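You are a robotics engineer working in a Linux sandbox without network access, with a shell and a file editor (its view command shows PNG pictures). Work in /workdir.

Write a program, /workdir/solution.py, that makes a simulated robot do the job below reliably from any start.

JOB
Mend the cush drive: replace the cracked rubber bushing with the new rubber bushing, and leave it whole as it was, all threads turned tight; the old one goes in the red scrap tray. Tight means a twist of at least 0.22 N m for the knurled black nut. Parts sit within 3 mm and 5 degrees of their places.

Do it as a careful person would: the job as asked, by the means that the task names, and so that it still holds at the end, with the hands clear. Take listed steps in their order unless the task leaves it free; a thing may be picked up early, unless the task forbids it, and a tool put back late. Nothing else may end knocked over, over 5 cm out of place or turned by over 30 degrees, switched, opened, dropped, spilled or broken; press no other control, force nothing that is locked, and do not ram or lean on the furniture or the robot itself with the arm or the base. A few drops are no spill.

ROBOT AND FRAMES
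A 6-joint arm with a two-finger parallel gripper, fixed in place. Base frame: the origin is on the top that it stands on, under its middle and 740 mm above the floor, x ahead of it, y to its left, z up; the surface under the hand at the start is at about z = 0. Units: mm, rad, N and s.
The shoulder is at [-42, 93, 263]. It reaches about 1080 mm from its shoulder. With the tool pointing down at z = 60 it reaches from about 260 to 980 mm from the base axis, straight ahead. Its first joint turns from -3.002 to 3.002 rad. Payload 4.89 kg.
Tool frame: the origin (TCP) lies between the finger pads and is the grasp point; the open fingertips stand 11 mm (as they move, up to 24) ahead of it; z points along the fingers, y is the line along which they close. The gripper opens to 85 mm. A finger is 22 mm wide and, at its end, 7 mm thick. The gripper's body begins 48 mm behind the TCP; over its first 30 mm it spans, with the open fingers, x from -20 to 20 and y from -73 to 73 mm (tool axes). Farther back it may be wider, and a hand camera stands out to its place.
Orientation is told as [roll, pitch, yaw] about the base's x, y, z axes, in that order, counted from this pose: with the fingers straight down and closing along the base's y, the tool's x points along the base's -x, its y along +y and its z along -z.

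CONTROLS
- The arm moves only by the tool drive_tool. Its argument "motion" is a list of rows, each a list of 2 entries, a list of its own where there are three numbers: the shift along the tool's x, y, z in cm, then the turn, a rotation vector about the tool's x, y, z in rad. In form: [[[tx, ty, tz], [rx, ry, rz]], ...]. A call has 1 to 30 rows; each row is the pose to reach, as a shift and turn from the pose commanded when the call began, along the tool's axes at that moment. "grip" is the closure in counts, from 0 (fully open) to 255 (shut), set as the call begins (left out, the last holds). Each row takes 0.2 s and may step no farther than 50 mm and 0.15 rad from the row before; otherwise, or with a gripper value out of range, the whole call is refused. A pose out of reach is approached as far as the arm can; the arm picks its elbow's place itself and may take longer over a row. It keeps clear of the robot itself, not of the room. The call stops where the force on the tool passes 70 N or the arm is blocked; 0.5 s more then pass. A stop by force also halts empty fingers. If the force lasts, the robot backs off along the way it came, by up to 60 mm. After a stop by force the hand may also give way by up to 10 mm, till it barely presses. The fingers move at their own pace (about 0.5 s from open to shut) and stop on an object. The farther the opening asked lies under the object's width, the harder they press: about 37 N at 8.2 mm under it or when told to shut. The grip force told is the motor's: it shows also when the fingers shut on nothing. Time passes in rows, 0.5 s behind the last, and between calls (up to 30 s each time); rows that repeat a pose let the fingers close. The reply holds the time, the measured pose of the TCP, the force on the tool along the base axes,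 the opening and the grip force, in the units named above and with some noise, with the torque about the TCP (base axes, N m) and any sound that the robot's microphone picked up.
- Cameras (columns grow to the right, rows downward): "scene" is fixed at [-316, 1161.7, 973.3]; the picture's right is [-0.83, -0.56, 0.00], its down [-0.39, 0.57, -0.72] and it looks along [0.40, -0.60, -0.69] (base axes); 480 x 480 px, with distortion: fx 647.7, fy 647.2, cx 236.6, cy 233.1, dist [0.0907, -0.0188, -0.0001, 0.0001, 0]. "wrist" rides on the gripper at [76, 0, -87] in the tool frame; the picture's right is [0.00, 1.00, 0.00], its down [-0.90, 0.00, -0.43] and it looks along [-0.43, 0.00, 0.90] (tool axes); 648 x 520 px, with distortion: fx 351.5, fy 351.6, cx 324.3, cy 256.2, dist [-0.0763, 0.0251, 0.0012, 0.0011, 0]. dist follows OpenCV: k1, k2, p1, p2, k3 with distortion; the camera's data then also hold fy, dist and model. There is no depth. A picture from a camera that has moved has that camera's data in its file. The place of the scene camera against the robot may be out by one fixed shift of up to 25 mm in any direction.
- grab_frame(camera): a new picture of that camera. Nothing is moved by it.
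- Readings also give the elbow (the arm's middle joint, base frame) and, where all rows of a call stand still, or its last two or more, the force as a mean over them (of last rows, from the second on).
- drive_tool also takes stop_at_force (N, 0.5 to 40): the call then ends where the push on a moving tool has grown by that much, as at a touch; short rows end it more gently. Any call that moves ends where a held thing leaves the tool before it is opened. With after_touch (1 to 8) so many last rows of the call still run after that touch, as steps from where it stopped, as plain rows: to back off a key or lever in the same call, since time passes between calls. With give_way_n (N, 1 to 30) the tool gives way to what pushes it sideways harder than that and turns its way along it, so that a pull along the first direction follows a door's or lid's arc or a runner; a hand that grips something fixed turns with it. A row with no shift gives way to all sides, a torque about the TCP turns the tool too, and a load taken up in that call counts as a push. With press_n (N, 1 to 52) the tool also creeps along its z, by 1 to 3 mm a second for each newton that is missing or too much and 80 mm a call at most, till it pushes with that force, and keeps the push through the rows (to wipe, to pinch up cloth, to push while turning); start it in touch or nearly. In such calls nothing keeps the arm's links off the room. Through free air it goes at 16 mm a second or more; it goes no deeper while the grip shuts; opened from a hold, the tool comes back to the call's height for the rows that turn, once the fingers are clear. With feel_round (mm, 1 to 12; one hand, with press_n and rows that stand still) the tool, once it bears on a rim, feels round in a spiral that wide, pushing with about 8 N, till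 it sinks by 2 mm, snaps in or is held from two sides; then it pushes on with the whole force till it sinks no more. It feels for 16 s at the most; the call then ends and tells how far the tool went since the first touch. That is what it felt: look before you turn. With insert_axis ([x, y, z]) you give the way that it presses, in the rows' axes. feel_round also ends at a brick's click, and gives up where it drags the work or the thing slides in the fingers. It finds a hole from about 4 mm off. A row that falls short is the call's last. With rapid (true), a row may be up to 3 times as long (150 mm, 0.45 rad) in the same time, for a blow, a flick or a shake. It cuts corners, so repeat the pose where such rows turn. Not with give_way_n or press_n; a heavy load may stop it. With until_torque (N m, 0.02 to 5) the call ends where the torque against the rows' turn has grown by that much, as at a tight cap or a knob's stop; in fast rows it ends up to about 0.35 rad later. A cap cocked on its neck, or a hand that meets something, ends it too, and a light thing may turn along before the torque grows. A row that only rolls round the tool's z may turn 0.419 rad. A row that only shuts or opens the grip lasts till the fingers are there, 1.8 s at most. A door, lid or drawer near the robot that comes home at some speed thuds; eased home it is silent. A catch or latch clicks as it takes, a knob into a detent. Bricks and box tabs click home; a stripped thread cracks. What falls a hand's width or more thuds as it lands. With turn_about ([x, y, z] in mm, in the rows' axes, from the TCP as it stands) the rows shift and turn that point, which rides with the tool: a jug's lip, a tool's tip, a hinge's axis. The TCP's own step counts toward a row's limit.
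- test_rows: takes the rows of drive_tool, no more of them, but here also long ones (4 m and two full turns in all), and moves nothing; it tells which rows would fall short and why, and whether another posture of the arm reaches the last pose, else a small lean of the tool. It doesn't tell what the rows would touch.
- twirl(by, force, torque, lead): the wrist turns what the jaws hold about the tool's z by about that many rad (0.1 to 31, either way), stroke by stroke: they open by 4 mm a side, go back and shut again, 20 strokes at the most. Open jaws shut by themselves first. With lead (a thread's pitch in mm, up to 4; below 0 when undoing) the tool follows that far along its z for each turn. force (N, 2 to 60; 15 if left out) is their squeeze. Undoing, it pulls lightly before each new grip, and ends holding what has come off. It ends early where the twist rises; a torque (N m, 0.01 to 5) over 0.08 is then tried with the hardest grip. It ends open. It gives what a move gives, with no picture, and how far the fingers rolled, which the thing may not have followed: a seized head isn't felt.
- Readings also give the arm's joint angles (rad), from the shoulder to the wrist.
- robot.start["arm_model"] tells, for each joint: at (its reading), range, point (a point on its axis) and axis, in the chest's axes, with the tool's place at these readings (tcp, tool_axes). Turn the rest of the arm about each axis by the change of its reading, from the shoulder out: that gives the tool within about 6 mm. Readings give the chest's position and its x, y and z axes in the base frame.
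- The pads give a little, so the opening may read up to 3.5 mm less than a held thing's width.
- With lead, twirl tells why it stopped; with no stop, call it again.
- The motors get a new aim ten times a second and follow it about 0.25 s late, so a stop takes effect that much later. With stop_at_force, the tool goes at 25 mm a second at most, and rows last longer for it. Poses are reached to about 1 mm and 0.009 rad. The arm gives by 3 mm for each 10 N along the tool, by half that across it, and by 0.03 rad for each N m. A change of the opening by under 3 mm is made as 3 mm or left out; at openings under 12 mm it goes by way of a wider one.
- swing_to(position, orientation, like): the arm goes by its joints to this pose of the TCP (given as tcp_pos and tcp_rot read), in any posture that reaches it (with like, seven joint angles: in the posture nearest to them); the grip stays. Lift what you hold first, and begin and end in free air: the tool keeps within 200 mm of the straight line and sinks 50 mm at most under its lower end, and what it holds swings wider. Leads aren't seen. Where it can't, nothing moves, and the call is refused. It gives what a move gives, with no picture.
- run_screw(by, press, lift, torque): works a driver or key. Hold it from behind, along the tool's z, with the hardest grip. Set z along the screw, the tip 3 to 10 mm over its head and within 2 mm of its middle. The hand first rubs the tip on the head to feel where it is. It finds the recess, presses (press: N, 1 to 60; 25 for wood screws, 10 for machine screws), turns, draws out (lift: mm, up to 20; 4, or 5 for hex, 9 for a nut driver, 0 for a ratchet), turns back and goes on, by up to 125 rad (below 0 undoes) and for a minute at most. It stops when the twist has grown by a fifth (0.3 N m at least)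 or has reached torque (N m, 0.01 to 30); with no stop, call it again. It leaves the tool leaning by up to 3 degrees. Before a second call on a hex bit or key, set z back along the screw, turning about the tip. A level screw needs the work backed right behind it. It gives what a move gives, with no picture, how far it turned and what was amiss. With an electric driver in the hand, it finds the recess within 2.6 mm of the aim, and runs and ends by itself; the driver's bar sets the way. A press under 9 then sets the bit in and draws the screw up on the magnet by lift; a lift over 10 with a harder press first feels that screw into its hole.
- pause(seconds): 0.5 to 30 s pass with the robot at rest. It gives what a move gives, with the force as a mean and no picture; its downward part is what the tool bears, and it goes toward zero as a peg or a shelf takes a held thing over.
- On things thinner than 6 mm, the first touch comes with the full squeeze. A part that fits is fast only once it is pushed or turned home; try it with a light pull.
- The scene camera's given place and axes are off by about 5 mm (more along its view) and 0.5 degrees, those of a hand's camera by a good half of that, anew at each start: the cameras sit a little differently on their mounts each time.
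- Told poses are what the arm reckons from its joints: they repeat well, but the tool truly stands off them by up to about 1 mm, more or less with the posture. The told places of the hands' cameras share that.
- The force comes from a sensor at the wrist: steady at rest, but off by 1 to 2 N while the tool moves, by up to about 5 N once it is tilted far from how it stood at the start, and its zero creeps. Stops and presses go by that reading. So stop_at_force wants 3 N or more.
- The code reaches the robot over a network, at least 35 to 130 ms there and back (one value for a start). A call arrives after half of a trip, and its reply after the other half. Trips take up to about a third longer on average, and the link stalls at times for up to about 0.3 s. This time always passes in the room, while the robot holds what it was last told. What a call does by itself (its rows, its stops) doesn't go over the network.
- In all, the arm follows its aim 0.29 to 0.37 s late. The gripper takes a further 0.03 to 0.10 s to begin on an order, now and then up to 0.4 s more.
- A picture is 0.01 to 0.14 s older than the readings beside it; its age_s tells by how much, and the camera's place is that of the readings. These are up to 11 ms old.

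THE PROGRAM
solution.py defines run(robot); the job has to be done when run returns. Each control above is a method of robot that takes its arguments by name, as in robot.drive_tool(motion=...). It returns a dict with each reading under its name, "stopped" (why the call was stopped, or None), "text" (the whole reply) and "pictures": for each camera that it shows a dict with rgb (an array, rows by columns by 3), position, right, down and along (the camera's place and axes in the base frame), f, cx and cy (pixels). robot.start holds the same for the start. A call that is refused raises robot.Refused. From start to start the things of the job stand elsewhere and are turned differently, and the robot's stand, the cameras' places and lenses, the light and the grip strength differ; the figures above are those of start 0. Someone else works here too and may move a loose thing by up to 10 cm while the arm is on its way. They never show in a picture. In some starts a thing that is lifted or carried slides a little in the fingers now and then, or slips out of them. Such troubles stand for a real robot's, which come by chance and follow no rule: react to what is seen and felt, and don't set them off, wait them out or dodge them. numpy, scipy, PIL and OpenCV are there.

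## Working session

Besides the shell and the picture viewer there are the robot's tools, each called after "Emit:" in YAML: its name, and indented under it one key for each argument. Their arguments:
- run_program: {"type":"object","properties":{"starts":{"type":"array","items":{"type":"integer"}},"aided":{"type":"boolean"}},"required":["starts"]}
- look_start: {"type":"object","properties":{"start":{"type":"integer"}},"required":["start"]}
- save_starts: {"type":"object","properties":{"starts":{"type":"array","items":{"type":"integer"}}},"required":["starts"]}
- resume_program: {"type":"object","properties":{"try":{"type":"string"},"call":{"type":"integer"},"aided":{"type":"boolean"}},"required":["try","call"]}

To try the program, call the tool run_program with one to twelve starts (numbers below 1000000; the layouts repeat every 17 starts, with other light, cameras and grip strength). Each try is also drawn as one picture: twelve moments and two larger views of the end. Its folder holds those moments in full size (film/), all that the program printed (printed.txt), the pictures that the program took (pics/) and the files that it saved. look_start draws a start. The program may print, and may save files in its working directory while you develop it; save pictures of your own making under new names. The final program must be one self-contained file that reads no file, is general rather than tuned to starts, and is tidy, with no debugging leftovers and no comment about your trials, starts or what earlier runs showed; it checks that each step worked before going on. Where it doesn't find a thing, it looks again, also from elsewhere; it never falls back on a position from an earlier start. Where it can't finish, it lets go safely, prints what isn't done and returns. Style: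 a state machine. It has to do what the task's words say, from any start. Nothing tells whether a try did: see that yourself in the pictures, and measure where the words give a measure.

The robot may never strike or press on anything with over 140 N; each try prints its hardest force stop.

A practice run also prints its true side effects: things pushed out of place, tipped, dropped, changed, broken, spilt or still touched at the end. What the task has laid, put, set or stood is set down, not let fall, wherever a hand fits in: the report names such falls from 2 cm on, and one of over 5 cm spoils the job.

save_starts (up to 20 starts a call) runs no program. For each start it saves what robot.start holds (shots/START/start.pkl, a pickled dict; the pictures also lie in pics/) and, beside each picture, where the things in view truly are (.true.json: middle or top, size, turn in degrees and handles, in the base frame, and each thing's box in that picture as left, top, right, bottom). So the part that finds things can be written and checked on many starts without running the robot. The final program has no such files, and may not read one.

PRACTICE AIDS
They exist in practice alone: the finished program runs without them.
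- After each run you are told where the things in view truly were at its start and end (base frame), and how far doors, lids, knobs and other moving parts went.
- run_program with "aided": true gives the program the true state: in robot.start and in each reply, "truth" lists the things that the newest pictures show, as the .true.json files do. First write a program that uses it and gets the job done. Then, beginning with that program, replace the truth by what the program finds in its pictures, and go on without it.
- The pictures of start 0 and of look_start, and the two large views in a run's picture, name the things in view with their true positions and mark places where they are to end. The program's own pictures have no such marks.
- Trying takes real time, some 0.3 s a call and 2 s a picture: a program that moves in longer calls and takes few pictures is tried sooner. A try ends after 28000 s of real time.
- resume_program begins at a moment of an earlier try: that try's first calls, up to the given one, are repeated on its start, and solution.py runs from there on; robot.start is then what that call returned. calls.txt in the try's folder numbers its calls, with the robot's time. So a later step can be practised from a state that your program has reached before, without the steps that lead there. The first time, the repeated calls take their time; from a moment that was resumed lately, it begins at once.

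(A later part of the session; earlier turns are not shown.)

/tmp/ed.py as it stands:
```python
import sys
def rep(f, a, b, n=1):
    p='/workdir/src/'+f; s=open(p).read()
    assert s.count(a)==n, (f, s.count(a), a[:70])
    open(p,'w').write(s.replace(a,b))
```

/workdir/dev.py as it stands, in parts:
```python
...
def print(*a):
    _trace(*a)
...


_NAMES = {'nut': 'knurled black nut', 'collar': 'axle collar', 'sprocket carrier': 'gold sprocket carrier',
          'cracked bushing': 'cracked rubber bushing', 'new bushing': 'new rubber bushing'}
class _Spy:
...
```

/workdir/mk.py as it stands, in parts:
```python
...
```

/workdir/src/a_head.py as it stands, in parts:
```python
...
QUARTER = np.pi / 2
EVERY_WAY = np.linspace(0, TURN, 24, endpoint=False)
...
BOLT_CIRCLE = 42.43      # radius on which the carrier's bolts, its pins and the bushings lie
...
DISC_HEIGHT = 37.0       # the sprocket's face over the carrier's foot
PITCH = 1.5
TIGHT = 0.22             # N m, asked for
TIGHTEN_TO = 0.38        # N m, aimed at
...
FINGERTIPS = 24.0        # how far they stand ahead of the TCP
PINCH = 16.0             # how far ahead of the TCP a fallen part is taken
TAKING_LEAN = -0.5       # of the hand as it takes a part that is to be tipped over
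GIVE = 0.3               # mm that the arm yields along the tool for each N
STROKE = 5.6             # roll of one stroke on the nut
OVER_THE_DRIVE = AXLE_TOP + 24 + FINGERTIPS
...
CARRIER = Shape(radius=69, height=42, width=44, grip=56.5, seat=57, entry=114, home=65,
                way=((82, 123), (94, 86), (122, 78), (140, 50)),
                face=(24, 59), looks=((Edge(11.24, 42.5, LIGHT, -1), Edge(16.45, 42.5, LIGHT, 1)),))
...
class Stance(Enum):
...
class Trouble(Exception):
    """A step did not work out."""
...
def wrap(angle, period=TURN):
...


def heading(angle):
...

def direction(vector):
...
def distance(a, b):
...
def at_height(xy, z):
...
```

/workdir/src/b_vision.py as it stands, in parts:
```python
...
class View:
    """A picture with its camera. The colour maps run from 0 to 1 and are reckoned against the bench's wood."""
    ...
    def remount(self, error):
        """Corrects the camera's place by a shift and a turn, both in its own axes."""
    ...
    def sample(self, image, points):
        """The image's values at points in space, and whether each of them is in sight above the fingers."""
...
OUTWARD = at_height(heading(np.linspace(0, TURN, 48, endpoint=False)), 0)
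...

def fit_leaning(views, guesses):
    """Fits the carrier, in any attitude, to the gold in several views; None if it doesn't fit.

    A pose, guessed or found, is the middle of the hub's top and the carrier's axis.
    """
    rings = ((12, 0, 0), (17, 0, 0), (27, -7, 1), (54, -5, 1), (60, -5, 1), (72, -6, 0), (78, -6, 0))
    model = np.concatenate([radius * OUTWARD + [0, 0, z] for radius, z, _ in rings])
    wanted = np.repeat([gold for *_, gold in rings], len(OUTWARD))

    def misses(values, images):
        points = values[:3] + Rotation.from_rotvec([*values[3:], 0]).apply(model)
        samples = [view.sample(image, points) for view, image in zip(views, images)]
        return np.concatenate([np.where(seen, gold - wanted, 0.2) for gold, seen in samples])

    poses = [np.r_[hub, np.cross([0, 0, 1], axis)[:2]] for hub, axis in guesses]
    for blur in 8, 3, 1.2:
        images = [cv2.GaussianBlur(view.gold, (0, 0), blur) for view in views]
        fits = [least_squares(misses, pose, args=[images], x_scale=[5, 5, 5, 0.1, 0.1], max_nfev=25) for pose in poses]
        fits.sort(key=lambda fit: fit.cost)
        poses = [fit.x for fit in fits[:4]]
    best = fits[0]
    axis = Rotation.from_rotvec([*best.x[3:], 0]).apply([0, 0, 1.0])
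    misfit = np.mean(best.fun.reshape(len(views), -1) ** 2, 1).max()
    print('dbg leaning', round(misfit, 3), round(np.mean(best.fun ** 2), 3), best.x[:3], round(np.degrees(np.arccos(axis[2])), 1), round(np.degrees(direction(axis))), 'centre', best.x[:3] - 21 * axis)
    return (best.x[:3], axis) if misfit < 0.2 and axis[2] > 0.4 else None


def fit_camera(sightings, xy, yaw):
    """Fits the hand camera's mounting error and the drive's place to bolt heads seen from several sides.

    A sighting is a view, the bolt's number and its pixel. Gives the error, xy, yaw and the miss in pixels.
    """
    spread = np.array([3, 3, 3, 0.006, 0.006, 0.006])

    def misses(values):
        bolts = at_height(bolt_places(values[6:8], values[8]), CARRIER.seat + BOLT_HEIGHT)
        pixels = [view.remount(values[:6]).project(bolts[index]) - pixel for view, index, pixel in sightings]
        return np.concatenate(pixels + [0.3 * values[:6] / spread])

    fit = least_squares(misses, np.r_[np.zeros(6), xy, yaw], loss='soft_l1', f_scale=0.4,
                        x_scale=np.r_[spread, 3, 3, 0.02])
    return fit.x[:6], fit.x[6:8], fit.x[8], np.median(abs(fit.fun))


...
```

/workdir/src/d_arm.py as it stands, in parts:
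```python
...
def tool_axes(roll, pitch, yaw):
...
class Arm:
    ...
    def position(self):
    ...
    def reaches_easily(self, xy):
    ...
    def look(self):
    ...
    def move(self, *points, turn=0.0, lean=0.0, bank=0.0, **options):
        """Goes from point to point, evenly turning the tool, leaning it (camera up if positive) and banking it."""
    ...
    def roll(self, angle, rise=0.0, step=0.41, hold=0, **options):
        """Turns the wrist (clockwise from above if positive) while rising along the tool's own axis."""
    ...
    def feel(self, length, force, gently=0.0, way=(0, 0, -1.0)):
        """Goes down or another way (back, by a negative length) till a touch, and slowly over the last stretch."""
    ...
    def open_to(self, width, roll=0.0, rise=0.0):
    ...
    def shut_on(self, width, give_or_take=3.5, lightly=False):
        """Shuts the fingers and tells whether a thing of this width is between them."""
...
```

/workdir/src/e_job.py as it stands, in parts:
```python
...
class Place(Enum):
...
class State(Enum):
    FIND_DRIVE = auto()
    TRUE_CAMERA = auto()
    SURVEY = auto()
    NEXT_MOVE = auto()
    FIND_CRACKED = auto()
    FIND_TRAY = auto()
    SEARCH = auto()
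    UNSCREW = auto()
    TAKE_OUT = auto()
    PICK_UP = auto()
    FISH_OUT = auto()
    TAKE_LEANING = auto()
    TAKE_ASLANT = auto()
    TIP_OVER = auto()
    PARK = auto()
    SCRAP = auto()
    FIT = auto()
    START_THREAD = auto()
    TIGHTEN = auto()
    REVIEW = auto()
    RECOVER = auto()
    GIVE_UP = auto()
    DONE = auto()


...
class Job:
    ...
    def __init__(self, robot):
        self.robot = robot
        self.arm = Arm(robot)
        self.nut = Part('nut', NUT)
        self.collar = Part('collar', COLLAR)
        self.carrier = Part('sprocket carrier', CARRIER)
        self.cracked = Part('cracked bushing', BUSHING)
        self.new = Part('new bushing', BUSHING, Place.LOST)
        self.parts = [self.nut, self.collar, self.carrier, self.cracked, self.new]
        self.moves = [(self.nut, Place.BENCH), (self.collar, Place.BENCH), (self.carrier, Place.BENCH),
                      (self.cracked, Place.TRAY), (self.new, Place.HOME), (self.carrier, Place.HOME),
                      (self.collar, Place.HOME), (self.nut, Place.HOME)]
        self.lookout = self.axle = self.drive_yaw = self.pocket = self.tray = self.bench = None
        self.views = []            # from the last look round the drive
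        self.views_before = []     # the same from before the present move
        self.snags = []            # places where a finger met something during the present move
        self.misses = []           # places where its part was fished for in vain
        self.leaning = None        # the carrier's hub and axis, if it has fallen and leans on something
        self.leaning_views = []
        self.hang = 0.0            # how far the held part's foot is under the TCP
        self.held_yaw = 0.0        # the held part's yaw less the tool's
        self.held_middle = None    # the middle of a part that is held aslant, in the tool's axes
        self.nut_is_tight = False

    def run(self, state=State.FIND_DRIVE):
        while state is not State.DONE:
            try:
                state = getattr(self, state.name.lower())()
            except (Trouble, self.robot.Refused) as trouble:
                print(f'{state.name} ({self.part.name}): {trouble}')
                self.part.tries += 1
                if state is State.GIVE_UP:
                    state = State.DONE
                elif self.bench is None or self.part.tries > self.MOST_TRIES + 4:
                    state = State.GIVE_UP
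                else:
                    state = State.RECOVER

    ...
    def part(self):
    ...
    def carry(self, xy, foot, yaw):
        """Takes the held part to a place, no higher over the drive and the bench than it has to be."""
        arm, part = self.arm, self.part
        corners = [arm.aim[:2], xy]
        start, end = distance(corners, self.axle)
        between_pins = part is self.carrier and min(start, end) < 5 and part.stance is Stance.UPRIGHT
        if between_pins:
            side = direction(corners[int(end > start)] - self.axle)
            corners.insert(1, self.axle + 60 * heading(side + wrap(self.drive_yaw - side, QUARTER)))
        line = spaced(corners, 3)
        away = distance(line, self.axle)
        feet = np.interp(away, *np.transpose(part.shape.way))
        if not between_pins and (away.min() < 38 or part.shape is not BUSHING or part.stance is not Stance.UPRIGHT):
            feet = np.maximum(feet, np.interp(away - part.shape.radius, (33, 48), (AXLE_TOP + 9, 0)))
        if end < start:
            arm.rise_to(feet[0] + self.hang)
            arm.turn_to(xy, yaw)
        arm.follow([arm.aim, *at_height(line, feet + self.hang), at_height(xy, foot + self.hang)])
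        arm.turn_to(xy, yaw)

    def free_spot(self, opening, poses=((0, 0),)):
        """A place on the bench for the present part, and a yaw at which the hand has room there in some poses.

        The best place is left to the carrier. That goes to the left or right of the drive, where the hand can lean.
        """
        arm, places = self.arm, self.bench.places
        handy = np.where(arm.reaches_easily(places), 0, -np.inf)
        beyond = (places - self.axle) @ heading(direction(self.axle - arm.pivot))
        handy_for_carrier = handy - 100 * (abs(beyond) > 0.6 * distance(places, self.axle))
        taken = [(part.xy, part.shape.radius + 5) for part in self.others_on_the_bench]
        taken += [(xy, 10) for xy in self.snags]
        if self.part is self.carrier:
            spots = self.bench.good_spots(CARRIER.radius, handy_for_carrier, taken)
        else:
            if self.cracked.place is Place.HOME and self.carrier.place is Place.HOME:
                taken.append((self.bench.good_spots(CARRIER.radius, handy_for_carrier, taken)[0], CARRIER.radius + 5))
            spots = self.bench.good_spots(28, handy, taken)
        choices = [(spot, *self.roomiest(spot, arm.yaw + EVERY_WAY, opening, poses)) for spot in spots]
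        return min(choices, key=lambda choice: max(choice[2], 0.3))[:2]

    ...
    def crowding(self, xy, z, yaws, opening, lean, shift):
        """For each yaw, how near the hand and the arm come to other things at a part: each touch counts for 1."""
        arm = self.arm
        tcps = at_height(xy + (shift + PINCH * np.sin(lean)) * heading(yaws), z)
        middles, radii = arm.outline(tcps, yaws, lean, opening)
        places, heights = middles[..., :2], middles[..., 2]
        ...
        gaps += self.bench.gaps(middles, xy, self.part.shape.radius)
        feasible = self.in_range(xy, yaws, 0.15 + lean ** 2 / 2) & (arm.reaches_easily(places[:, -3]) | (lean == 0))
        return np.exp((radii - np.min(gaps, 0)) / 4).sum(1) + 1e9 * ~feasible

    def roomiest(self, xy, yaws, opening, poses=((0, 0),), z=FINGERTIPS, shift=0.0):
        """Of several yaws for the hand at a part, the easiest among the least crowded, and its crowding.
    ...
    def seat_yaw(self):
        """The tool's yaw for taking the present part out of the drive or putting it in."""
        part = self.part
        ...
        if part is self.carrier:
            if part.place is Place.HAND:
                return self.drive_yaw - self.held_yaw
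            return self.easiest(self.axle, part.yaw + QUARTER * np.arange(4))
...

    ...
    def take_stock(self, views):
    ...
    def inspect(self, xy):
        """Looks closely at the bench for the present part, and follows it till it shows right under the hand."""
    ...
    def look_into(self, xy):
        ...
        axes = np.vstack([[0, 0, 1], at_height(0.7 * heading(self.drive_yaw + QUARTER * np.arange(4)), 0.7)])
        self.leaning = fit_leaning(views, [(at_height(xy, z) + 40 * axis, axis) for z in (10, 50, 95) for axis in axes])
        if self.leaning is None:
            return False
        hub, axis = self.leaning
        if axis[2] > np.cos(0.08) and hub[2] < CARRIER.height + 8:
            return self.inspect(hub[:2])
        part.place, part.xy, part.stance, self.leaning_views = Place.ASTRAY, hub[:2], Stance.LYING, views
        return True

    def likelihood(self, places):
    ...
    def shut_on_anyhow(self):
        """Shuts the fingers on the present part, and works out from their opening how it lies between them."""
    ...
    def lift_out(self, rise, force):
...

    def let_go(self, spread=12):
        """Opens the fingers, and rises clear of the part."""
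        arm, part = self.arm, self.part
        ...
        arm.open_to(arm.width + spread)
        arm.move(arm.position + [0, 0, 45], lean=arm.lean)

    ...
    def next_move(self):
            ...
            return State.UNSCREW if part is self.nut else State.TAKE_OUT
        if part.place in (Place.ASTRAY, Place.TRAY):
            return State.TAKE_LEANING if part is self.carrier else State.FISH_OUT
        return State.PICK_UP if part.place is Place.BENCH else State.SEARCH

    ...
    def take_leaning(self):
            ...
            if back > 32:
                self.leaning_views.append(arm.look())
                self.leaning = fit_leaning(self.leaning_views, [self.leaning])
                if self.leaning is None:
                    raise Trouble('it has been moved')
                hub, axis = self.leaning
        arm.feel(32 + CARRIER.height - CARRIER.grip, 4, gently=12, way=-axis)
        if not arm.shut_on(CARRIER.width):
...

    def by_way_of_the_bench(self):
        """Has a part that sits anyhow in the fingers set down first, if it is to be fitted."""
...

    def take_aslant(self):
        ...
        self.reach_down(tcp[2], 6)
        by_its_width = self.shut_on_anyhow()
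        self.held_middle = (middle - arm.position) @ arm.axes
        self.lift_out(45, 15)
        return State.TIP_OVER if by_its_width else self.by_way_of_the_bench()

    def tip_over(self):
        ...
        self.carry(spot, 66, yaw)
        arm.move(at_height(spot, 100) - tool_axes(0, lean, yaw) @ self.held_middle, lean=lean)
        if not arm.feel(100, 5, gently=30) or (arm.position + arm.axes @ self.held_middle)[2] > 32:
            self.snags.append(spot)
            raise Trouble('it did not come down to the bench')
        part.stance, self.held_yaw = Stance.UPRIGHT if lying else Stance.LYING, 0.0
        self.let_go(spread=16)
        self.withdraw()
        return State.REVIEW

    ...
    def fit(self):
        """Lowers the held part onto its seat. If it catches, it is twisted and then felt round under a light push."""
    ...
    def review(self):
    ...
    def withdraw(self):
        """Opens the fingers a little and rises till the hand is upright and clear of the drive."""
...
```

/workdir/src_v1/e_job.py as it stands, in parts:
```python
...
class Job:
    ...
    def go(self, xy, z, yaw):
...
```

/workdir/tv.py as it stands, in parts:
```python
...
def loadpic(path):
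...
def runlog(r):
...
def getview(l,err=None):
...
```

View /workdir/view/a.png

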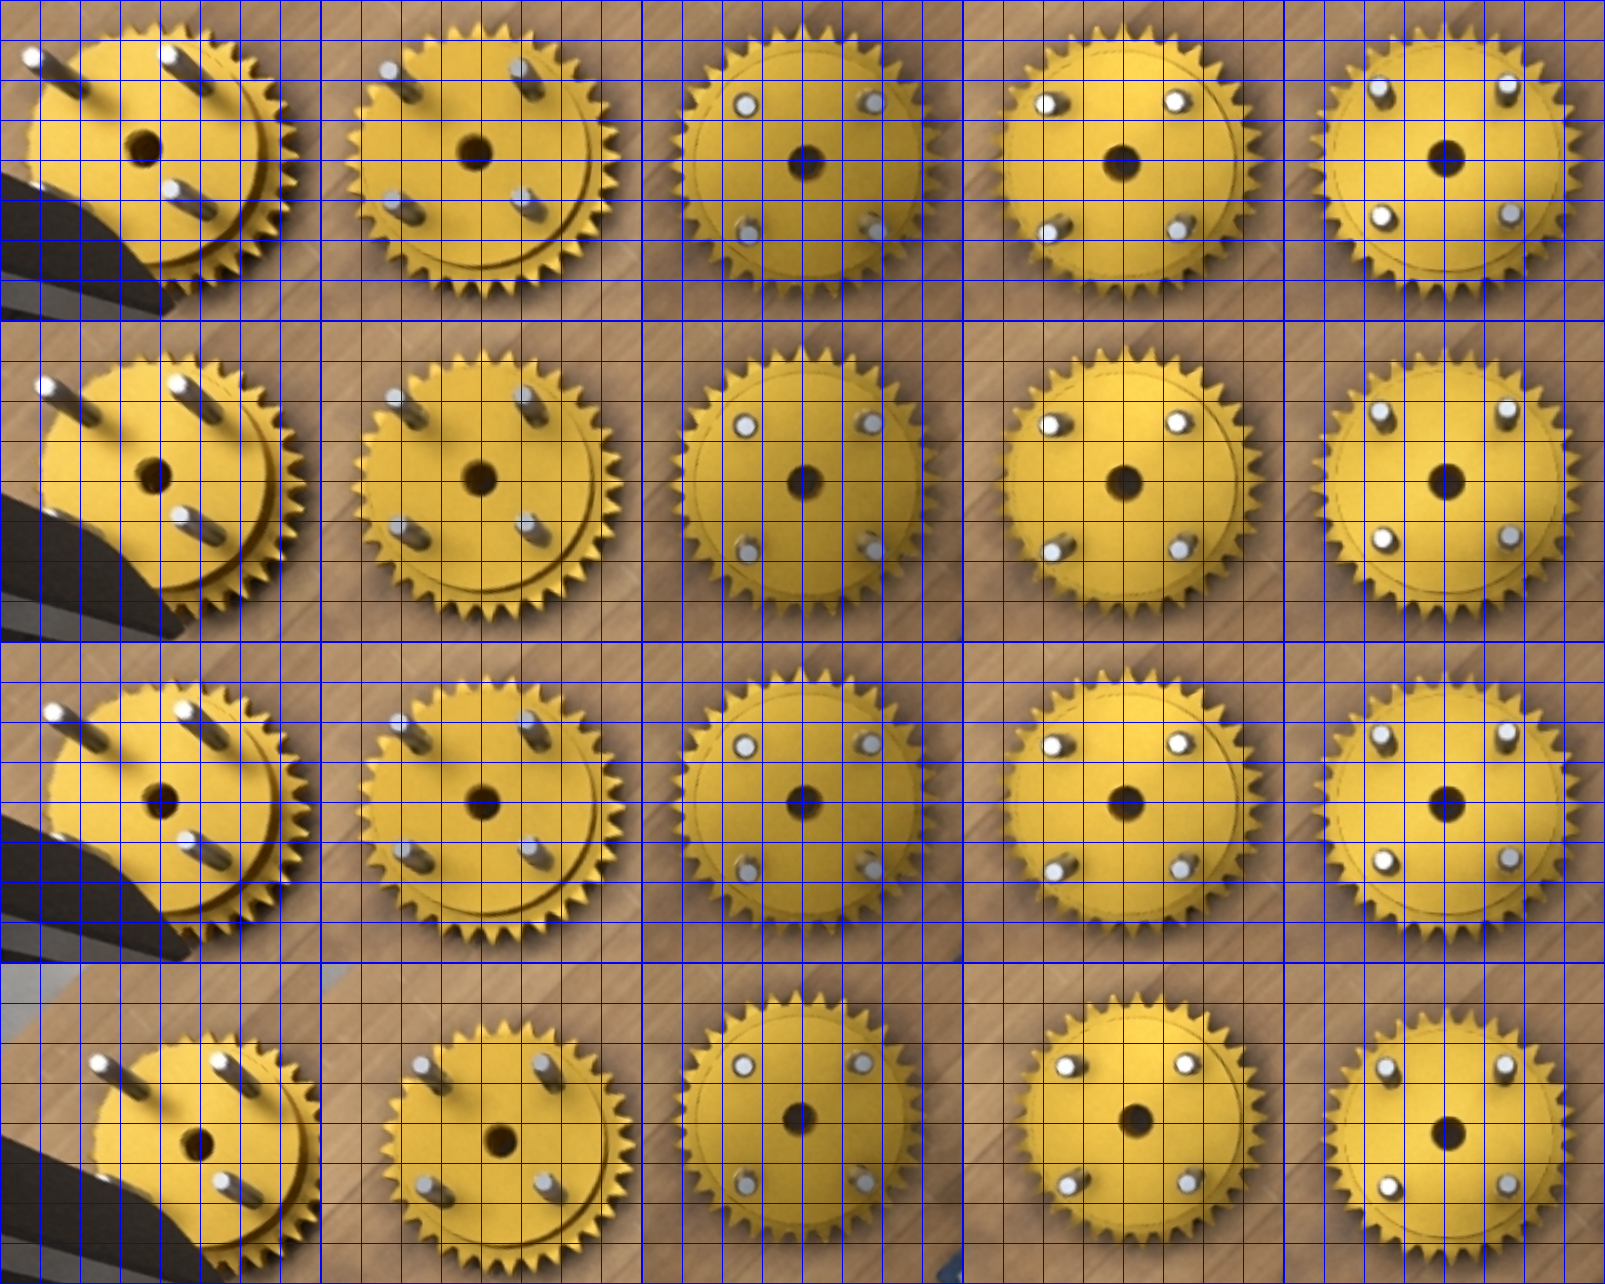

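```bash
cd /workdir && rm -rf src_v3 && cp -r src src_v3 && cd /tmp && cat > e4.py <<'E'
from ed import rep
rep('a_head.py','''PITCH = 1.5
''','''PIN_SPAN = 70.5          # over two neighbouring pins
PITCH = 1.5
''')
rep('a_head.py','''TAKING_LEAN = -0.5       # of the hand as it takes a part that is to be tipped over
''','''TAKING_LEAN = -0.5       # of the hand as it takes a small part that is to be tipped over
CARRIER_LEANS = -0.8, 1.2    # as it takes the inverted carrier, and as it lets go of it
''')
rep('b_vision.py','''def fit_leaning(views, guesses):
    """Fits the carrier, in any attitude, to the gold in several views; None if it doesn't fit.

    A pose, guessed or found, is the middle of the hub's top and the carrier's axis.
    """
    rings = ((12, 0, 0), (17, 0, 0), (27, -7, 1), (54, -5, 1), (60, -5, 1), (72, -6, 0), (78, -6, 0))
''','''def fit_leaning(views, guesses, stance):
    """Fits the carrier, in any attitude, to the gold in several views; None if it doesn't fit.

    A pose, guessed or found, is the middle of its upper end and its axis. A ring is a radius, a height and its gold.
    """
    rings = ((12, 0, 0), (17, 0, 0), (27, -7, 1), (54, -5, 1), (60, -5, 1), (72, -6, 0), (78, -6, 0))
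    if stance is Stance.INVERTED:
        rings = ((6, -22, 0), (13, -22, 1), (19, -22, 1), (52, -22, 1), (59, -32, 1), (72, -34, 0), (78, -34, 0))
''')
rep('b_vision.py','''def fit_camera(sightings, xy, yaw):''','''def pins_frame(views, top, axis):
    """The attitude of the inverted carrier, with x and y along the sides of its square of pins."""
    tilt = Rotation.align_vectors(axis, [0, 0, 1])[0]
    ring = tilt.apply(BOLT_CIRCLE * OUTWARD)
    fourfold = np.exp(4j * direction(OUTWARD.T))
    total = 0
    for view, depth in product(views, (1, 8, 15)):
        gold, seen = view.sample(view.gold, top - depth * axis + ring)
        total += (1 - gold) * seen @ fourfold
    return tilt * Rotation.from_euler('z', np.angle(-total) / 4)


def fit_camera(sightings, xy, yaw):''')
rep('e_job.py','''    TAKE_ASLANT = auto()
''','''    TAKE_BY_THE_PINS = auto()
    TAKE_ASLANT = auto()
''')
rep('e_job.py','''        self.leaning = None        # the carrier's hub and axis, if it has fallen and leans on something
''','''        self.leaning = None        # the carrier's top and axis, if it has fallen and doesn't stand on its pins
''')
rep('e_job.py','''        self.held_middle = None    # the middle of a part that is held aslant, in the tool's axes
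''','''        self.tipping = None        # for a part to be tipped over: its middle in the tool's axes, and the last lean
''')
rep('e_job.py','''    def free_spot(self, opening, poses=((0, 0),)):''','''    def free_spot(self, opening, poses, z=FINGERTIPS, shift=0.0):''')
rep('e_job.py','''arm.yaw + EVERY_WAY, opening, poses)) for spot in spots]''','''arm.yaw + EVERY_WAY, opening, poses, z, shift)) for spot in spots]''')
rep('e_job.py','''(arm.reaches_easily(places[:, -3]) | (lean == 0))''','''(arm.reaches_easily(places[:, -3]) | (abs(lean) < 0.1))''')
rep('e_job.py','''        self.leaning = fit_leaning(views, [(at_height(xy, z) + 40 * axis, axis) for z in (10, 50, 95) for axis in axes])
        if self.leaning is None:
            return False
        hub, axis = self.leaning
        if axis[2] > np.cos(0.08) and hub[2] < CARRIER.height + 8:
            return self.inspect(hub[:2])
        part.place, part.xy, part.stance, self.leaning_views = Place.ASTRAY, hub[:2], Stance.LYING, views
        return True
''','''        guesses = [(at_height(xy, z) + 40 * axis, axis) for z in (10, 50, 95) for axis in axes]
        for stance in Stance.LYING, Stance.INVERTED:
            self.leaning = fit_leaning(views, guesses, stance)
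            if self.leaning:
                top, axis = self.leaning
                if stance is Stance.LYING and axis[2] > np.cos(0.08) and top[2] < CARRIER.height + 8:
                    return self.inspect(top[:2])
                part.place, part.xy, part.stance, self.leaning_views = Place.ASTRAY, top[:2], stance, views
                return True
        return False

    def look_again_at_the_carrier(self):
        self.leaning_views.append(self.arm.look())
        self.leaning = fit_leaning(self.leaning_views, [self.leaning], self.carrier.stance)
        if self.leaning is None:
            raise Trouble('it has been moved')
        return self.leaning
''')
rep('e_job.py','''                self.leaning_views.append(arm.look())
                self.leaning = fit_leaning(self.leaning_views, [self.leaning])
                if self.leaning is None:
                    raise Trouble('it has been moved')
                hub, axis = self.leaning
''','''                hub, axis = self.look_again_at_the_carrier()
''')
rep('e_job.py','''    def let_go(self, spread=12):
        """Opens the fingers, and rises clear of the part."""''','''    def let_go(self, spread=12, way=(0, 0, 45)):
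        """Opens the fingers, and takes them clear of the part."""''')
rep('e_job.py','''arm.move(arm.position + [0, 0, 45], lean=arm.lean)''','''arm.move(arm.position + way, lean=arm.lean)''')
rep('e_job.py','''        if part.place is Place.HAND:
            return {''','''        if part.place is Place.HAND and self.tipping:
            return State.TIP_OVER
        if part.place is Place.HAND:
            return {''')
rep('e_job.py','''        if part.place in (Place.ASTRAY, Place.TRAY):
            return State.TAKE_LEANING if part is self.carrier else State.FISH_OUT
''','''        if part.place is Place.ASTRAY and part is self.carrier:
            return State.TAKE_BY_THE_PINS if part.stance is Stance.INVERTED else State.TAKE_LEANING
        if part.place in (Place.ASTRAY, Place.TRAY):
            return State.FISH_OUT
''')
rep('e_job.py','''    def by_way_of_the_bench(self):''','''    def take_by_the_pins(self):
        """Takes the inverted carrier by two pins: aslant if there is room, and else straight, just to move it."""
        arm, (top, axis) = self.arm, self.leaning
        arm.open_to(85)
        arm.go(top[:2] + 60 * axis[:2], top[2] + 140, arm.yaw)
        top, axis = self.look_again_at_the_carrier()
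        frame = pins_frame(self.leaning_views, top, axis)
        ways = []
        for turn, (first, last) in product(QUARTER * np.arange(4), (CARRIER_LEANS, (0, 0))):
            tcp = top + frame.apply(at_height(-33 * heading(turn), -2))
            bank, lean, yaw = (frame * Rotation.from_euler('yz', [first, turn])).as_euler('xyz')
            _, crowding = self.roomiest(tcp[:2], np.array([yaw]), 85, [(0, lean)], tcp[2], -PINCH * np.sin(lean))
            ways.append((crowding + 3 * (first == 0) + 10 * bank ** 2, bank, lean, yaw, last, *tcp))
        _, bank, lean, yaw, last, *tcp = min(ways)
        print('dbg pins', np.round(sorted(ways), 2).tolist())
        arm.go((tcp + 70 * axis)[:2], max(OVER_THE_DRIVE, tcp[2] + 70), yaw)
        arm.move(tcp + 70 * axis, lean=lean, bank=bank, turn=wrap(yaw - arm.yaw))
        if arm.feel(70, 5, gently=12, way=-axis):
            arm.feel(5, 20, way=axis)
        if not arm.shut_on(PIN_SPAN):
            raise Trouble('the fingers missed it')
        self.hang, self.tipping = 108, ((top - CARRIER.height / 2 * axis - arm.position) @ arm.axes, last)
        self.lift_out(90, 25)
        return State.NEXT_MOVE

    def by_way_of_the_bench(self):''')
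rep('e_job.py','''        by_its_width = self.shut_on_anyhow()
        self.held_middle = (middle - arm.position) @ arm.axes
        self.lift_out(45, 15)
        return State.TIP_OVER if by_its_width else self.by_way_of_the_bench()
''','''        if self.shut_on_anyhow():
            self.tipping = (middle - arm.position) @ arm.axes, TAKING_LEAN + (1.16 if lying else 1.52)
        self.lift_out(45, 15)
        return self.by_way_of_the_bench()
''')
rep('e_job.py','''        arm, part = self.arm, self.part
        lying = part.stance is Stance.LYING
        lean = TAKING_LEAN + (1.16 if lying else 1.52)
        arm.move(arm.position + [0, 0, 20])
        spot, yaw = self.free_spot(arm.width + 24, [(0, lean)] + [(0, TAKING_LEAN)] * (not lying))
''','''        arm, part, (middle, lean) = self.arm, self.part, self.tipping
        lying, topples = part.stance is Stance.LYING, part is self.carrier and lean > 0
        arm.move(arm.position + [0, 0, 20])
        if topples:
            spot, yaw = self.free_spot(85, [(0, lean)], z=60, shift=60)
            spot = spot - 45 * heading(yaw)
        else:
            spot, yaw = self.free_spot(arm.width + 24, [(0, lean)] + [(0, TAKING_LEAN)] * (not lying))
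''')
rep('e_job.py','''tool_axes(0, lean, yaw) @ self.held_middle, lean=lean)
        if not arm.feel(100, 5, gently=30) or (arm.position + arm.axes @ self.held_middle)[2] > 32:
''','''tool_axes(0, lean, yaw) @ middle, lean=lean)
        if not arm.feel(100, 5, gently=30) or (arm.position + arm.axes @ middle)[2] > part.shape.radius + 17:
''')
rep('e_job.py','''        self.let_go(spread=16)
''','''        self.let_go(spread=16, way=at_height(100 * heading(yaw), -25) if topples else (0, 0, 45))
''')
rep('e_job.py','''        self.part.tries += 1
        self.take_stock(''','''        self.part.tries += 1
        self.tipping = None
        self.take_stock(''')
E
python3 e4.py; cd /workdir; cat > /tmp/g2.py <<'E'
import sys,time; sys.path.insert(0,'/workdir')
from tv import *
D='runs/041_start60/pics/'
err=np.array([1.0401014393527785, -0.3685339874836541, -2.814110008424467, -0.007193786842198614, 0.002040091209418798, 0.00044175696304821633])
V=[View(loadpic(D+f'{n:03d}_wrist')).remount(err) for n in (298,300,302)]
for v in V: v.last_row=320
def test(V,xy,dy):
    axes = np.vstack([[0, 0, 1], at_height(0.7 * heading(dy + QUARTER * np.arange(4)), 0.7)])
    g=[(at_height(xy, z) + 40 * axis, axis) for z in (10, 50, 95) for axis in axes]
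    for st in Stance.LYING,Stance.INVERTED:
        t=time.time(); r=fit_leaning(V,g,st); print(st,r,round(time.time()-t,1))
        if r and st is Stance.INVERTED: print('yaw',np.degrees(pins_frame(V,*r).as_euler('xyz')))
test(V,np.array([446,-504.]),.78)
for r in '033_start20','034_start29','034_start18','034_start28','034_start21':
    L=runlog(r); S=[l for l in L.values() if l['state']=='SEARCH'][:3]
    t=S[0]['T'].get('gold sprocket carrier'); print(r,[l['tcp'] for l in S],t['centre'],t['yaw'],t['tilt'])
    test([getview(l) for l in S],np.array(t['centre'][:2])+[8,-5],S[0]['yaw'])
E
python3 /tmp/g2.py
```

```text
dbg leaning 0.277 0.273 [ 451.2  -496.41   19.6 ] 19.2 54 centre [ 447.17 -502.01   -0.23]
Stance.LYING None 1.3
dbg leaning 0.053 0.041 [ 446.32 -502.52   37.34] 1.1 95 centre [ 446.35 -502.9    16.34]
Stance.INVERTED (array([ 446.32, -502.52,   37.34]), array([-0.  ,  0.02,  1.  ])) 0.7
yaw [-1.05 -0.05  2.13]
033_start20 [[665.2, -452.0, 339.9], [665.0, -451.9, 339.9], [665.1, -452.1, 340.3]] [666.0, -457.0, 44.0] 122.0 180
dbg leaning 0.273 0.266 [ 659.81 -448.85   45.09] 19.1 116 centre [ 662.83 -455.02   25.24]
Stance.LYING None 0.7
dbg leaning 0.026 0.017 [ 663.16 -456.81   62.83] 1.8 -72 centre [ 662.96 -456.19   41.84]
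Stance.INVERTED (array([ 663.16, -456.81,   62.83]), array([ 0.01, -0.03,  1.  ])) 0.6
yaw [ 1.73 -0.44 32.36]
034_start29 [[620.1, -455.6, 339.7], [619.5, -455.5, 340.7], [619.4, -455.4, 340.3]] [637.0, -479.0, 21.0] -35.0 180
dbg leaning 0.278 0.273 [ 629.25 -481.44   21.64] 17.3 -155 centre [ 634.9  -478.81    1.59]
Stance.LYING None 0.7
dbg leaning 0.066 0.041 [ 635.25 -478.08   38.75] 3.1 151 centre [ 636.23 -478.63   17.78]
Stance.INVERTED (array([ 635.25, -478.08,   38.75]), array([-0.05,  0.03,  1.  ])) 0.7
yaw [  0.27  -3.07 -34.41]
034_start18 [[425.6, -308.8, 340.2], [425.7, -308.9, 340.0], [425.6, -309.0, 340.0]] [458.0, -313.0, 48.0] -91.0 52
dbg leaning 0.079 0.037 [ 442.   -312.78   59.01] 52.3 -180 centre [ 458.62 -312.76   46.18]
Stance.LYING (array([ 442.  , -312.78,   59.01]), array([-0.79, -0.  ,  0.61])) 0.6
dbg leaning 0.2 0.175 [ 431.98 -302.99   82.93] 46.1 172 centre [ 446.96 -305.19   68.38]
Stance.INVERTED (array([ 431.98, -302.99,   82.93]), array([-0.71,  0.1 ,  0.69])) 0.8
yaw [ -5.21 -45.92  -1.12]
034_start28 [[481.2, 185.7, 340.0], [481.2, 185.6, 339.7], [481.0, 185.4, 339.6]] [482.0, 181.0, 26.0] 107.0 6
dbg leaning 0.0 0.0 [483.28 182.66  44.6 ] 7.8 56 centre [481.69 180.28  23.8 ]
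Stance.LYING (array([483.28, 182.66,  44.6 ]), array([0.08, 0.11, 0.99])) 0.7
dbg leaning 0.151 0.143 [473.05 166.98  78.89] 19.3 -124 centre [476.98 172.72  59.07]
Stance.INVERTED (array([473.05, 166.98,  78.89]), array([-0.19, -0.27,  0.94])) 0.7
yaw [ 14.49 -12.94   6.5 ]
034_start21 [[689.8, -437.8, 339.9], [689.5, -438.1, 340.0], [689.6, -438.0, 339.9]] [707.0, -450.0, 21.0] -61.0 0
dbg leaning 0.001 0.0 [ 707.18 -450.13   40.52] 1.6 -97 centre [ 707.25 -449.56   19.52]
Stance.LYING (array([ 707.18, -450.13,   40.52]), array([-0.  , -0.03,  1.  ])) 0.7
dbg leaning 0.155 0.143 [ 696.29 -433.26   75.01] 22.5 124 centre [ 700.78 -439.94   55.61]
Stance.INVERTED (array([ 696.29, -433.26,   75.01]), array([-0.21,  0.32,  0.92])) 0.7
yaw [-22.48  -1.36  30.67]
```

```bash
cd /tmp && cat > e5.py <<'E'
from ed import rep
rep('b_vision.py','(52, -22, 1), (59, -32, 1), (72, -34, 0), (78, -34, 0))','(50, -22, 1), (57, -32, 1), (71, -34, 0), (77, -34, 0))')
rep('e_job.py','''        if arm.feel(70, 5, gently=12, way=-axis):
            arm.feel(5, 20, way=axis)
''','''        if arm.feel(86, 5, gently=26, way=-axis):
            arm.feel(7, 20, way=axis)
''')
E
python3 e5.py; cd /workdir; python3 /tmp/g2.py 2>&1 | grep -B1 -A1 "INVERTED (" | head -12
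cat > /tmp/p5.py <<'E'
# practice experiment: the carrier is let fall at the hub's edge again and again
_N = [0]
def _exp_fit(job):
    arm, part, rng = job.arm, job.part, job.arm.robot.rng
    side = direction(arm.position[:2] - job.axle); side += wrap(job.drive_yaw - side, QUARTER) * (rng.random() < .5)
    r, foot = rng.uniform(70, 84), rng.uniform(123, 135)
    xy = job.axle + r * heading(side)
    job.carry(xy, foot, job.seat_yaw() if rng.random() < .5 else arm.yaw)
    arm.open_to(60); arm.roll(0, hold=4); part.place = Place.LOST
    job.withdraw(); job.robot.pause(seconds=3)
    _N[0] += 1; part.tries = 0; job.snags = []
    st = job.review()
    seen = [t for l in open('log.jsonl').readlines()[-6:] for t in _json.loads(l)['truth'] if t['name'] == _NAMES[part.name]]
    print('dbg EXP', part.name, 'side', round(np.degrees(side)), 'r', round(r), seen and (round(distance(seen[-1]['centre'][:2], job.axle)), seen[-1]['centre'][2], seen[-1]['tilt']))
    return State.DONE if _N[0] >= 7 else st
_init = Job.__init__
def _exp_init(job, robot):
    _init(job, robot); job.moves = [(job.nut, Place.BENCH), (job.collar, Place.BENCH), (job.carrier, Place.BENCH), (job.carrier, Place.HOME)]
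Job.__init__, Job.fit, Job.MOST_TRIES = _exp_init, _exp_fit, 9
E
cat > /tmp/p6.py <<'E'
def run(robot):
    spy = _Spy(robot); job = Job.__new__(Job)
    start = dict(robot.start); start['arm_model'] = dict(point=[[60, 0, 0]], axis=[None, [0, 1, 0]], tcp=[0, 0], range=[[-3.2, 3.2]])
E
grep -n "arm_model" -A3 start0/*.txt 2>/dev/null | head; python3 mk.py patch=/tmp/p5.py
```

```text
dbg leaning 0.057 0.045 [ 446.2  -502.25   37.98] 1.5 105 centre [ 446.34 -502.79   16.98]
Stance.INVERTED (array([ 446.2 , -502.25,   37.98]), array([-0.01,  0.03,  1.  ])) 0.7
yaw [-1.49 -0.33  2.09]
--
dbg leaning 0.03 0.022 [ 663.16 -456.16   63.2 ] 0.7 -7 centre [ 662.92 -456.13   42.2 ]
Stance.INVERTED (array([ 663.16, -456.16,   63.2 ]), array([ 0.01, -0.  ,  1.  ])) 0.7
yaw [ 0.42  0.51 32.53]
--
dbg leaning 0.072 0.046 [ 635.99 -478.74   39.39] 0.8 -171 centre [ 636.28 -478.69   18.39]
Stance.INVERTED (array([ 635.99, -478.74,   39.39]), array([-0.01, -0.  ,  1.  ])) 0.7
yaw [  0.56  -0.6  -34.27]
--
1813 lines
```

Emit:
run_program:
  starts: [60,29]
  aided: true

```text
start 60: the program ran to its end; ended at 1163 s after 748 calls; force stops 1, the hardest at 70 N; side effects: none; picture: runs/042_start60/film.png
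truly, at the start (base frame, mm): new rubber bushing middle [561.0, -194.0, 16.0], turned 79.0 degrees; gold sprocket carrier middle [534.0, -315.0, 78.0], turned -45.0 degrees; axle collar middle [534.0, -315.0, 108.0], turned -45.0 degrees; knurled black nut middle [534.0, -315.0, 124.0], turned -45.0 degrees; cracked rubber bushing middle [534.0, -357.0, 61.0], turned -45.0 degrees; red scrap tray inside top [672.0, -474.0, 4.0], turned -45.0 degrees; blue brake shoes box middle [230.0, -308.0, 16.0], turned -43.0 degrees
truly, at the end (base frame, mm): 
TIP_OVER (sprocket carrier): stopped in row 4: the force on the tool passed its limit at 70 N (the readings are from after the stop); the commanded pose is now the measured one

start 29: the program ran to its end; ended at 1272 s after 819 calls; force stops 0; side effects: none; picture: runs/042_start29/film.png
truly, at the start (base frame, mm): new rubber bushing middle [645.0, -273.0, 16.0], turned 76.0 degrees; black rubber bushing middle [534.0, -357.0, 61.0], turned 135.0 degrees; gold sprocket carrier middle [492.0, -357.0, 78.0], turned 135.0 degrees; axle collar middle [492.0, -357.0, 108.0], turned 135.0 degrees; knurled black nut middle [492.0, -357.0, 124.0], turned 135.0 degrees; cracked rubber bushing middle [492.0, -315.0, 61.0], turned 135.0 degrees; red scrap tray inside top [354.0, -198.0, 4.0], turned 135.0 degrees; small yellow marked gear middle [484.0, -25.0, 9.0], turned 130.0 degrees
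truly, at the end (base frame, mm): new rubber bushing middle [670.0, -305.0, 14.0], turned 37.0 degrees; black rubber bushing middle [450.0, -357.0, 61.0], turned 135.0 degrees; black rubber bushing middle [492.0, -399.0, 61.0], turned 135.0 degrees; black rubber bushing middle [533.0, -356.0, 61.0], turned 134.0 degrees; gold sprocket carrier middle [586.0, -284.0, 32.0], turned 130.0 degrees; axle collar middle [547.0, -517.0, 9.0], turned 130.0 degrees; knurled black nut middle [619.0, -449.0, 7.0], turned -141.0 degrees; cracked rubber bushing middle [491.0, -315.0, 61.0], turned 135.0 degrees; red scrap tray inside top [354.0, -174.0, 4.0], turned 142.0 degrees; leaflet middle [312.0, -566.0, 133.0], turned 118.0 degrees; red scrap tray middle [354.0, -174.0, 15.0], turned 142.0 degrees; blue brake shoes box middle [796.0, -364.0, 16.0], turned 137.0 degrees
TAKE_LEANING (sprocket carrier): the fingers missed it
TAKE_BY_THE_PINS (sprocket carrier): the fingers missed it
TIP_OVER (sprocket carrier): the part slipped out of the fingers
```

```bash
cd /workdir; for r in 042_start60 042_start29; do echo $r; grep -h "dbg EXP\|^== [TPF]\|^[A-Z_]* (\|dbg pins\|dbg leave" runs/$r/trace.txt | cut -c1-330 | sed -n '4,200p'; done
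```

```text
042_start60
== TAKE_OUT collar (after call 69)
== PARK collar (after call 76)
== TAKE_OUT sprocket carrier (after call 100)
== PARK sprocket carrier (after call 107)
== PICK_UP sprocket carrier (after call 138)
== FIT sprocket carrier (after call 144)
dbg EXP sprocket carrier side -128 r 72 (173, 21.0, 180)
== TAKE_BY_THE_PINS sprocket carrier (after call 174)
dbg pins [[3.01, 0.03, 0.01, 1.25, 0.0, 515.62, -517.98, 37.62], [3.04, -0.01, 0.03, -0.32, 0.0, 494.57, -476.33, 38.32], [3.18, 0.01, -0.03, 2.82, 0.0, 557.25, -496.92, 36.41], [3.76, -0.03, -0.01, -1.89, 0.0, 536.2, -455.27, 37.11], [164928.28, -0.04, -0.81, -1.86, 1.2, 536.2, -455.27, 37.11], [1099231.9, -0.01, -0.77, -0.31, 
== TIP_OVER sprocket carrier (after call 185)
dbg leave 0.06 wrist -0.9
== TAKE_BY_THE_PINS sprocket carrier (after call 218)
dbg pins [[3.01, 0.01, 0.03, 0.48, 0.0, 503.91, -69.13, 38.68], [3.01, -0.03, 0.01, -1.09, 0.0, 518.01, -24.65, 37.74], [3.02, 0.03, -0.01, 2.05, 0.0, 548.37, -83.25, 37.36], [9.24, -0.01, -0.03, -2.66, 0.0, 562.47, -38.77, 36.42], [518.08, -0.05, -0.79, -1.06, 1.2, 518.01, -24.65, 37.74], [203080.09, -0.01, -0.83, -2.66, 1.2, 5
== TIP_OVER sprocket carrier (after call 229)
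dbg leave 0.06 wrist 1.8
== TAKE_BY_THE_PINS sprocket carrier (after call 263)
dbg pins [[0.69, -0.0, -0.83, -2.92, 1.2, 453.73, -462.23, 35.54], [3.0, 0.0, 0.03, 0.22, 0.0, 389.31, -476.4, 37.81], [3.01, -0.0, -0.03, -2.93, 0.0, 453.73, -462.23, 35.54], [3.02, -0.03, 0.0, -1.35, 0.0, 414.43, -437.08, 36.72], [4163.91, -0.05, -0.8, -1.32, 1.2, 414.43, -437.08, 36.72], [67380.45, 0.0, -0.77, 0.22, 1.2, 389.
== TIP_OVER sprocket carrier (after call 273)
dbg leave 0.57 wrist -1.8
TIP_OVER (sprocket carrier): stopped in row 4: the force on the tool passed its limit at 70 N (the readings are from after the stop); the commanded pose is now the measured one
== PICK_UP sprocket carrier (after call 309)
== FIT sprocket carrier (after call 316)
dbg EXP sprocket carrier side 135 r 76 (88, 42.0, 46)
== TAKE_LEANING sprocket carrier (after call 346)
== PARK sprocket carrier (after call 359)
== PICK_UP sprocket carrier (after call 389)
== FIT sprocket carrier (after call 396)
dbg EXP sprocket carrier side -135 r 79 (134, 25.0, 7)
== TAKE_LEANING sprocket carrier (after call 426)
== PARK sprocket carrier (after call 439)
== PICK_UP sprocket carrier (after call 471)
== FIT sprocket carrier (after call 478)
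dbg EXP sprocket carrier side 90 r 77 (86, 44.0, 48)
== TAKE_LEANING sprocket carrier (after call 509)
== PARK sprocket carrier (after call 522)
== PICK_UP sprocket carrier (after call 553)
== FIT sprocket carrier (after call 560)
dbg EXP sprocket carrier side -135 r 77 (87, 45.0, 39)
== TAKE_LEANING sprocket carrier (after call 590)
== PARK sprocket carrier (after call 603)
== PICK_UP sprocket carrier (after call 634)
== FIT sprocket carrier (after call 643)
dbg EXP sprocket carrier side -135 r 71 (111, 35.0, 30)
== TAKE_LEANING sprocket carrier (after call 673)
== PARK sprocket carrier (after call 686)
== PICK_UP sprocket carrier (after call 717)
== FIT sprocket carrier (after call 724)
dbg EXP sprocket carrier side -92 r 80 []
042_start29
== TAKE_OUT collar (after call 70)
== PARK collar (after call 77)
== TAKE_OUT sprocket carrier (after call 101)
== PARK sprocket carrier (after call 108)
== PICK_UP sprocket carrier (after call 145)
== FIT sprocket carrier (after call 151)
dbg EXP sprocket carrier side 68 r 84 (139, 27.0, 9)
== TAKE_LEANING sprocket carrier (after call 188)
== PARK sprocket carrier (after call 201)
== PICK_UP sprocket carrier (after call 239)
== FIT sprocket carrier (after call 246)
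dbg EXP sprocket carrier side 65 r 82 (162, 28.0, 9)
== TAKE_LEANING sprocket carrier (after call 283)
TAKE_LEANING (sprocket carrier): the fingers missed it
== TAKE_LEANING sprocket carrier (after call 325)
== PARK sprocket carrier (after call 338)
== PICK_UP sprocket carrier (after call 375)
== FIT sprocket carrier (after call 384)
dbg EXP sprocket carrier side 45 r 80 (179, 32.0, 163)
== TAKE_BY_THE_PINS sprocket carrier (after call 421)
dbg pins [[3.05, -0.07, -0.22, -0.78, 0.0, 587.67, -200.44, 42.73], [3.51, 0.22, -0.07, -2.37, 0.0, 634.07, -200.22, 47.74], [3.97, -0.22, 0.07, 0.77, 0.0, 586.85, -246.12, 52.27], [28.94, -0.13, -1.02, -0.69, 1.2, 587.67, -200.44, 42.73], [43.85, 0.34, -0.84, -2.61, 1.2, 634.07, -200.22, 47.74], [494064.17, -0.29, -0.71, 0.98, 
== TIP_OVER sprocket carrier (after call 431)
dbg leave 0.07 wrist 1.3
== TAKE_BY_THE_PINS sprocket carrier (after call 470)
dbg pins [[36.42, 0.03, -0.78, 1.32, 1.2, 504.13, -151.59, 36.41], [3030.87, 0.02, 0.02, 1.34, 0.0, 504.13, -151.59, 36.41], [37902.74, -0.02, 0.02, -0.23, 0.0, 479.67, -111.85, 36.41], [119474.91, -0.02, -0.02, -1.8, 0.0, 519.39, -87.39, 35.1], [5988514.12, -0.03, -0.82, -1.78, 1.2, 519.39, -87.39, 35.1], [1000000028.24, 0.03, 
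TAKE_BY_THE_PINS (sprocket carrier): the fingers missed it
== TAKE_BY_THE_PINS sprocket carrier (after call 512)
dbg pins [[27.38, 0.04, -0.78, 1.17, 1.2, 477.37, -136.9, 35.73], [2480.59, 0.03, 0.02, 1.19, 0.0, 477.37, -136.9, 35.73], [42678.28, -0.02, 0.03, -0.38, 0.0, 458.84, -94.06, 35.96], [126933.46, -0.03, -0.02, -1.95, 0.0, 501.66, -75.54, 34.49], [22070111.62, -0.04, -0.82, -1.92, 1.2, 501.66, -75.54, 34.49], [1000000027.02, 0.03,
== TIP_OVER sprocket carrier (after call 523)
dbg leave 125.08 wrist 1.0
== PICK_UP sprocket carrier (after call 564)
== FIT sprocket carrier (after call 570)
dbg EXP sprocket carrier side 45 r 71 []
== TAKE_BY_THE_PINS sprocket carrier (after call 600)
dbg pins [[35.13, 0.04, -0.8, 1.45, 1.2, 701.16, -257.11, 36.9], [35.14, -0.0, -0.77, -0.08, 1.2, 671.17, -221.36, 37.83], [626.72, -0.04, -0.8, -1.63, 1.2, 706.9, -191.36, 36.74], [38562.9, -0.0, 0.03, -0.09, 0.0, 671.17, -221.36, 37.83], [48026.02, 0.03, 0.0, 1.48, 0.0, 701.16, -257.11, 36.9], [103353.69, -0.03, -0.0, -1.66, 0
== TIP_OVER sprocket carrier (after call 611)
dbg leave 2.06 wrist -1.6
TIP_OVER (sprocket carrier): the part slipped out of the fingers
== PICK_UP sprocket carrier (after call 650)
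== FIT sprocket carrier (after call 659)
dbg EXP sprocket carrier side 45 r 82 (149, 22.0, 1)
== PICK_UP sprocket carrier (after call 690)
== FIT sprocket carrier (after call 698)
dbg EXP sprocket carrier side 51 r 78 (247, 21.0, 180)
== TAKE_BY_THE_PINS sprocket carrier (after call 735)
dbg pins [[26.64, -0.03, -0.77, 0.15, 1.2, 635.21, -188.34, 37.05], [28.08, 0.04, -0.78, 1.67, 1.2, 672.25, -216.74, 36.89], [580.09, -0.02, 0.03, 0.13, 0.0, 635.21, -188.34, 37.05], [1591.15, 0.03, 0.02, 1.7, 0.0, 672.25, -216.74, 36.89], [2927.08, -0.04, -0.82, -1.41, 1.2, 663.59, -151.33, 35.37], [78886.76, -0.03, -0.02, -1.4
== TIP_OVER sprocket carrier (after call 746)
dbg leave 3.12 wrist 2.0
== PICK_UP sprocket carrier (after call 788)
== FIT sprocket carrier (after call 795)
dbg EXP sprocket carrier side 45 r 81 (120, 32.0, 21)
```

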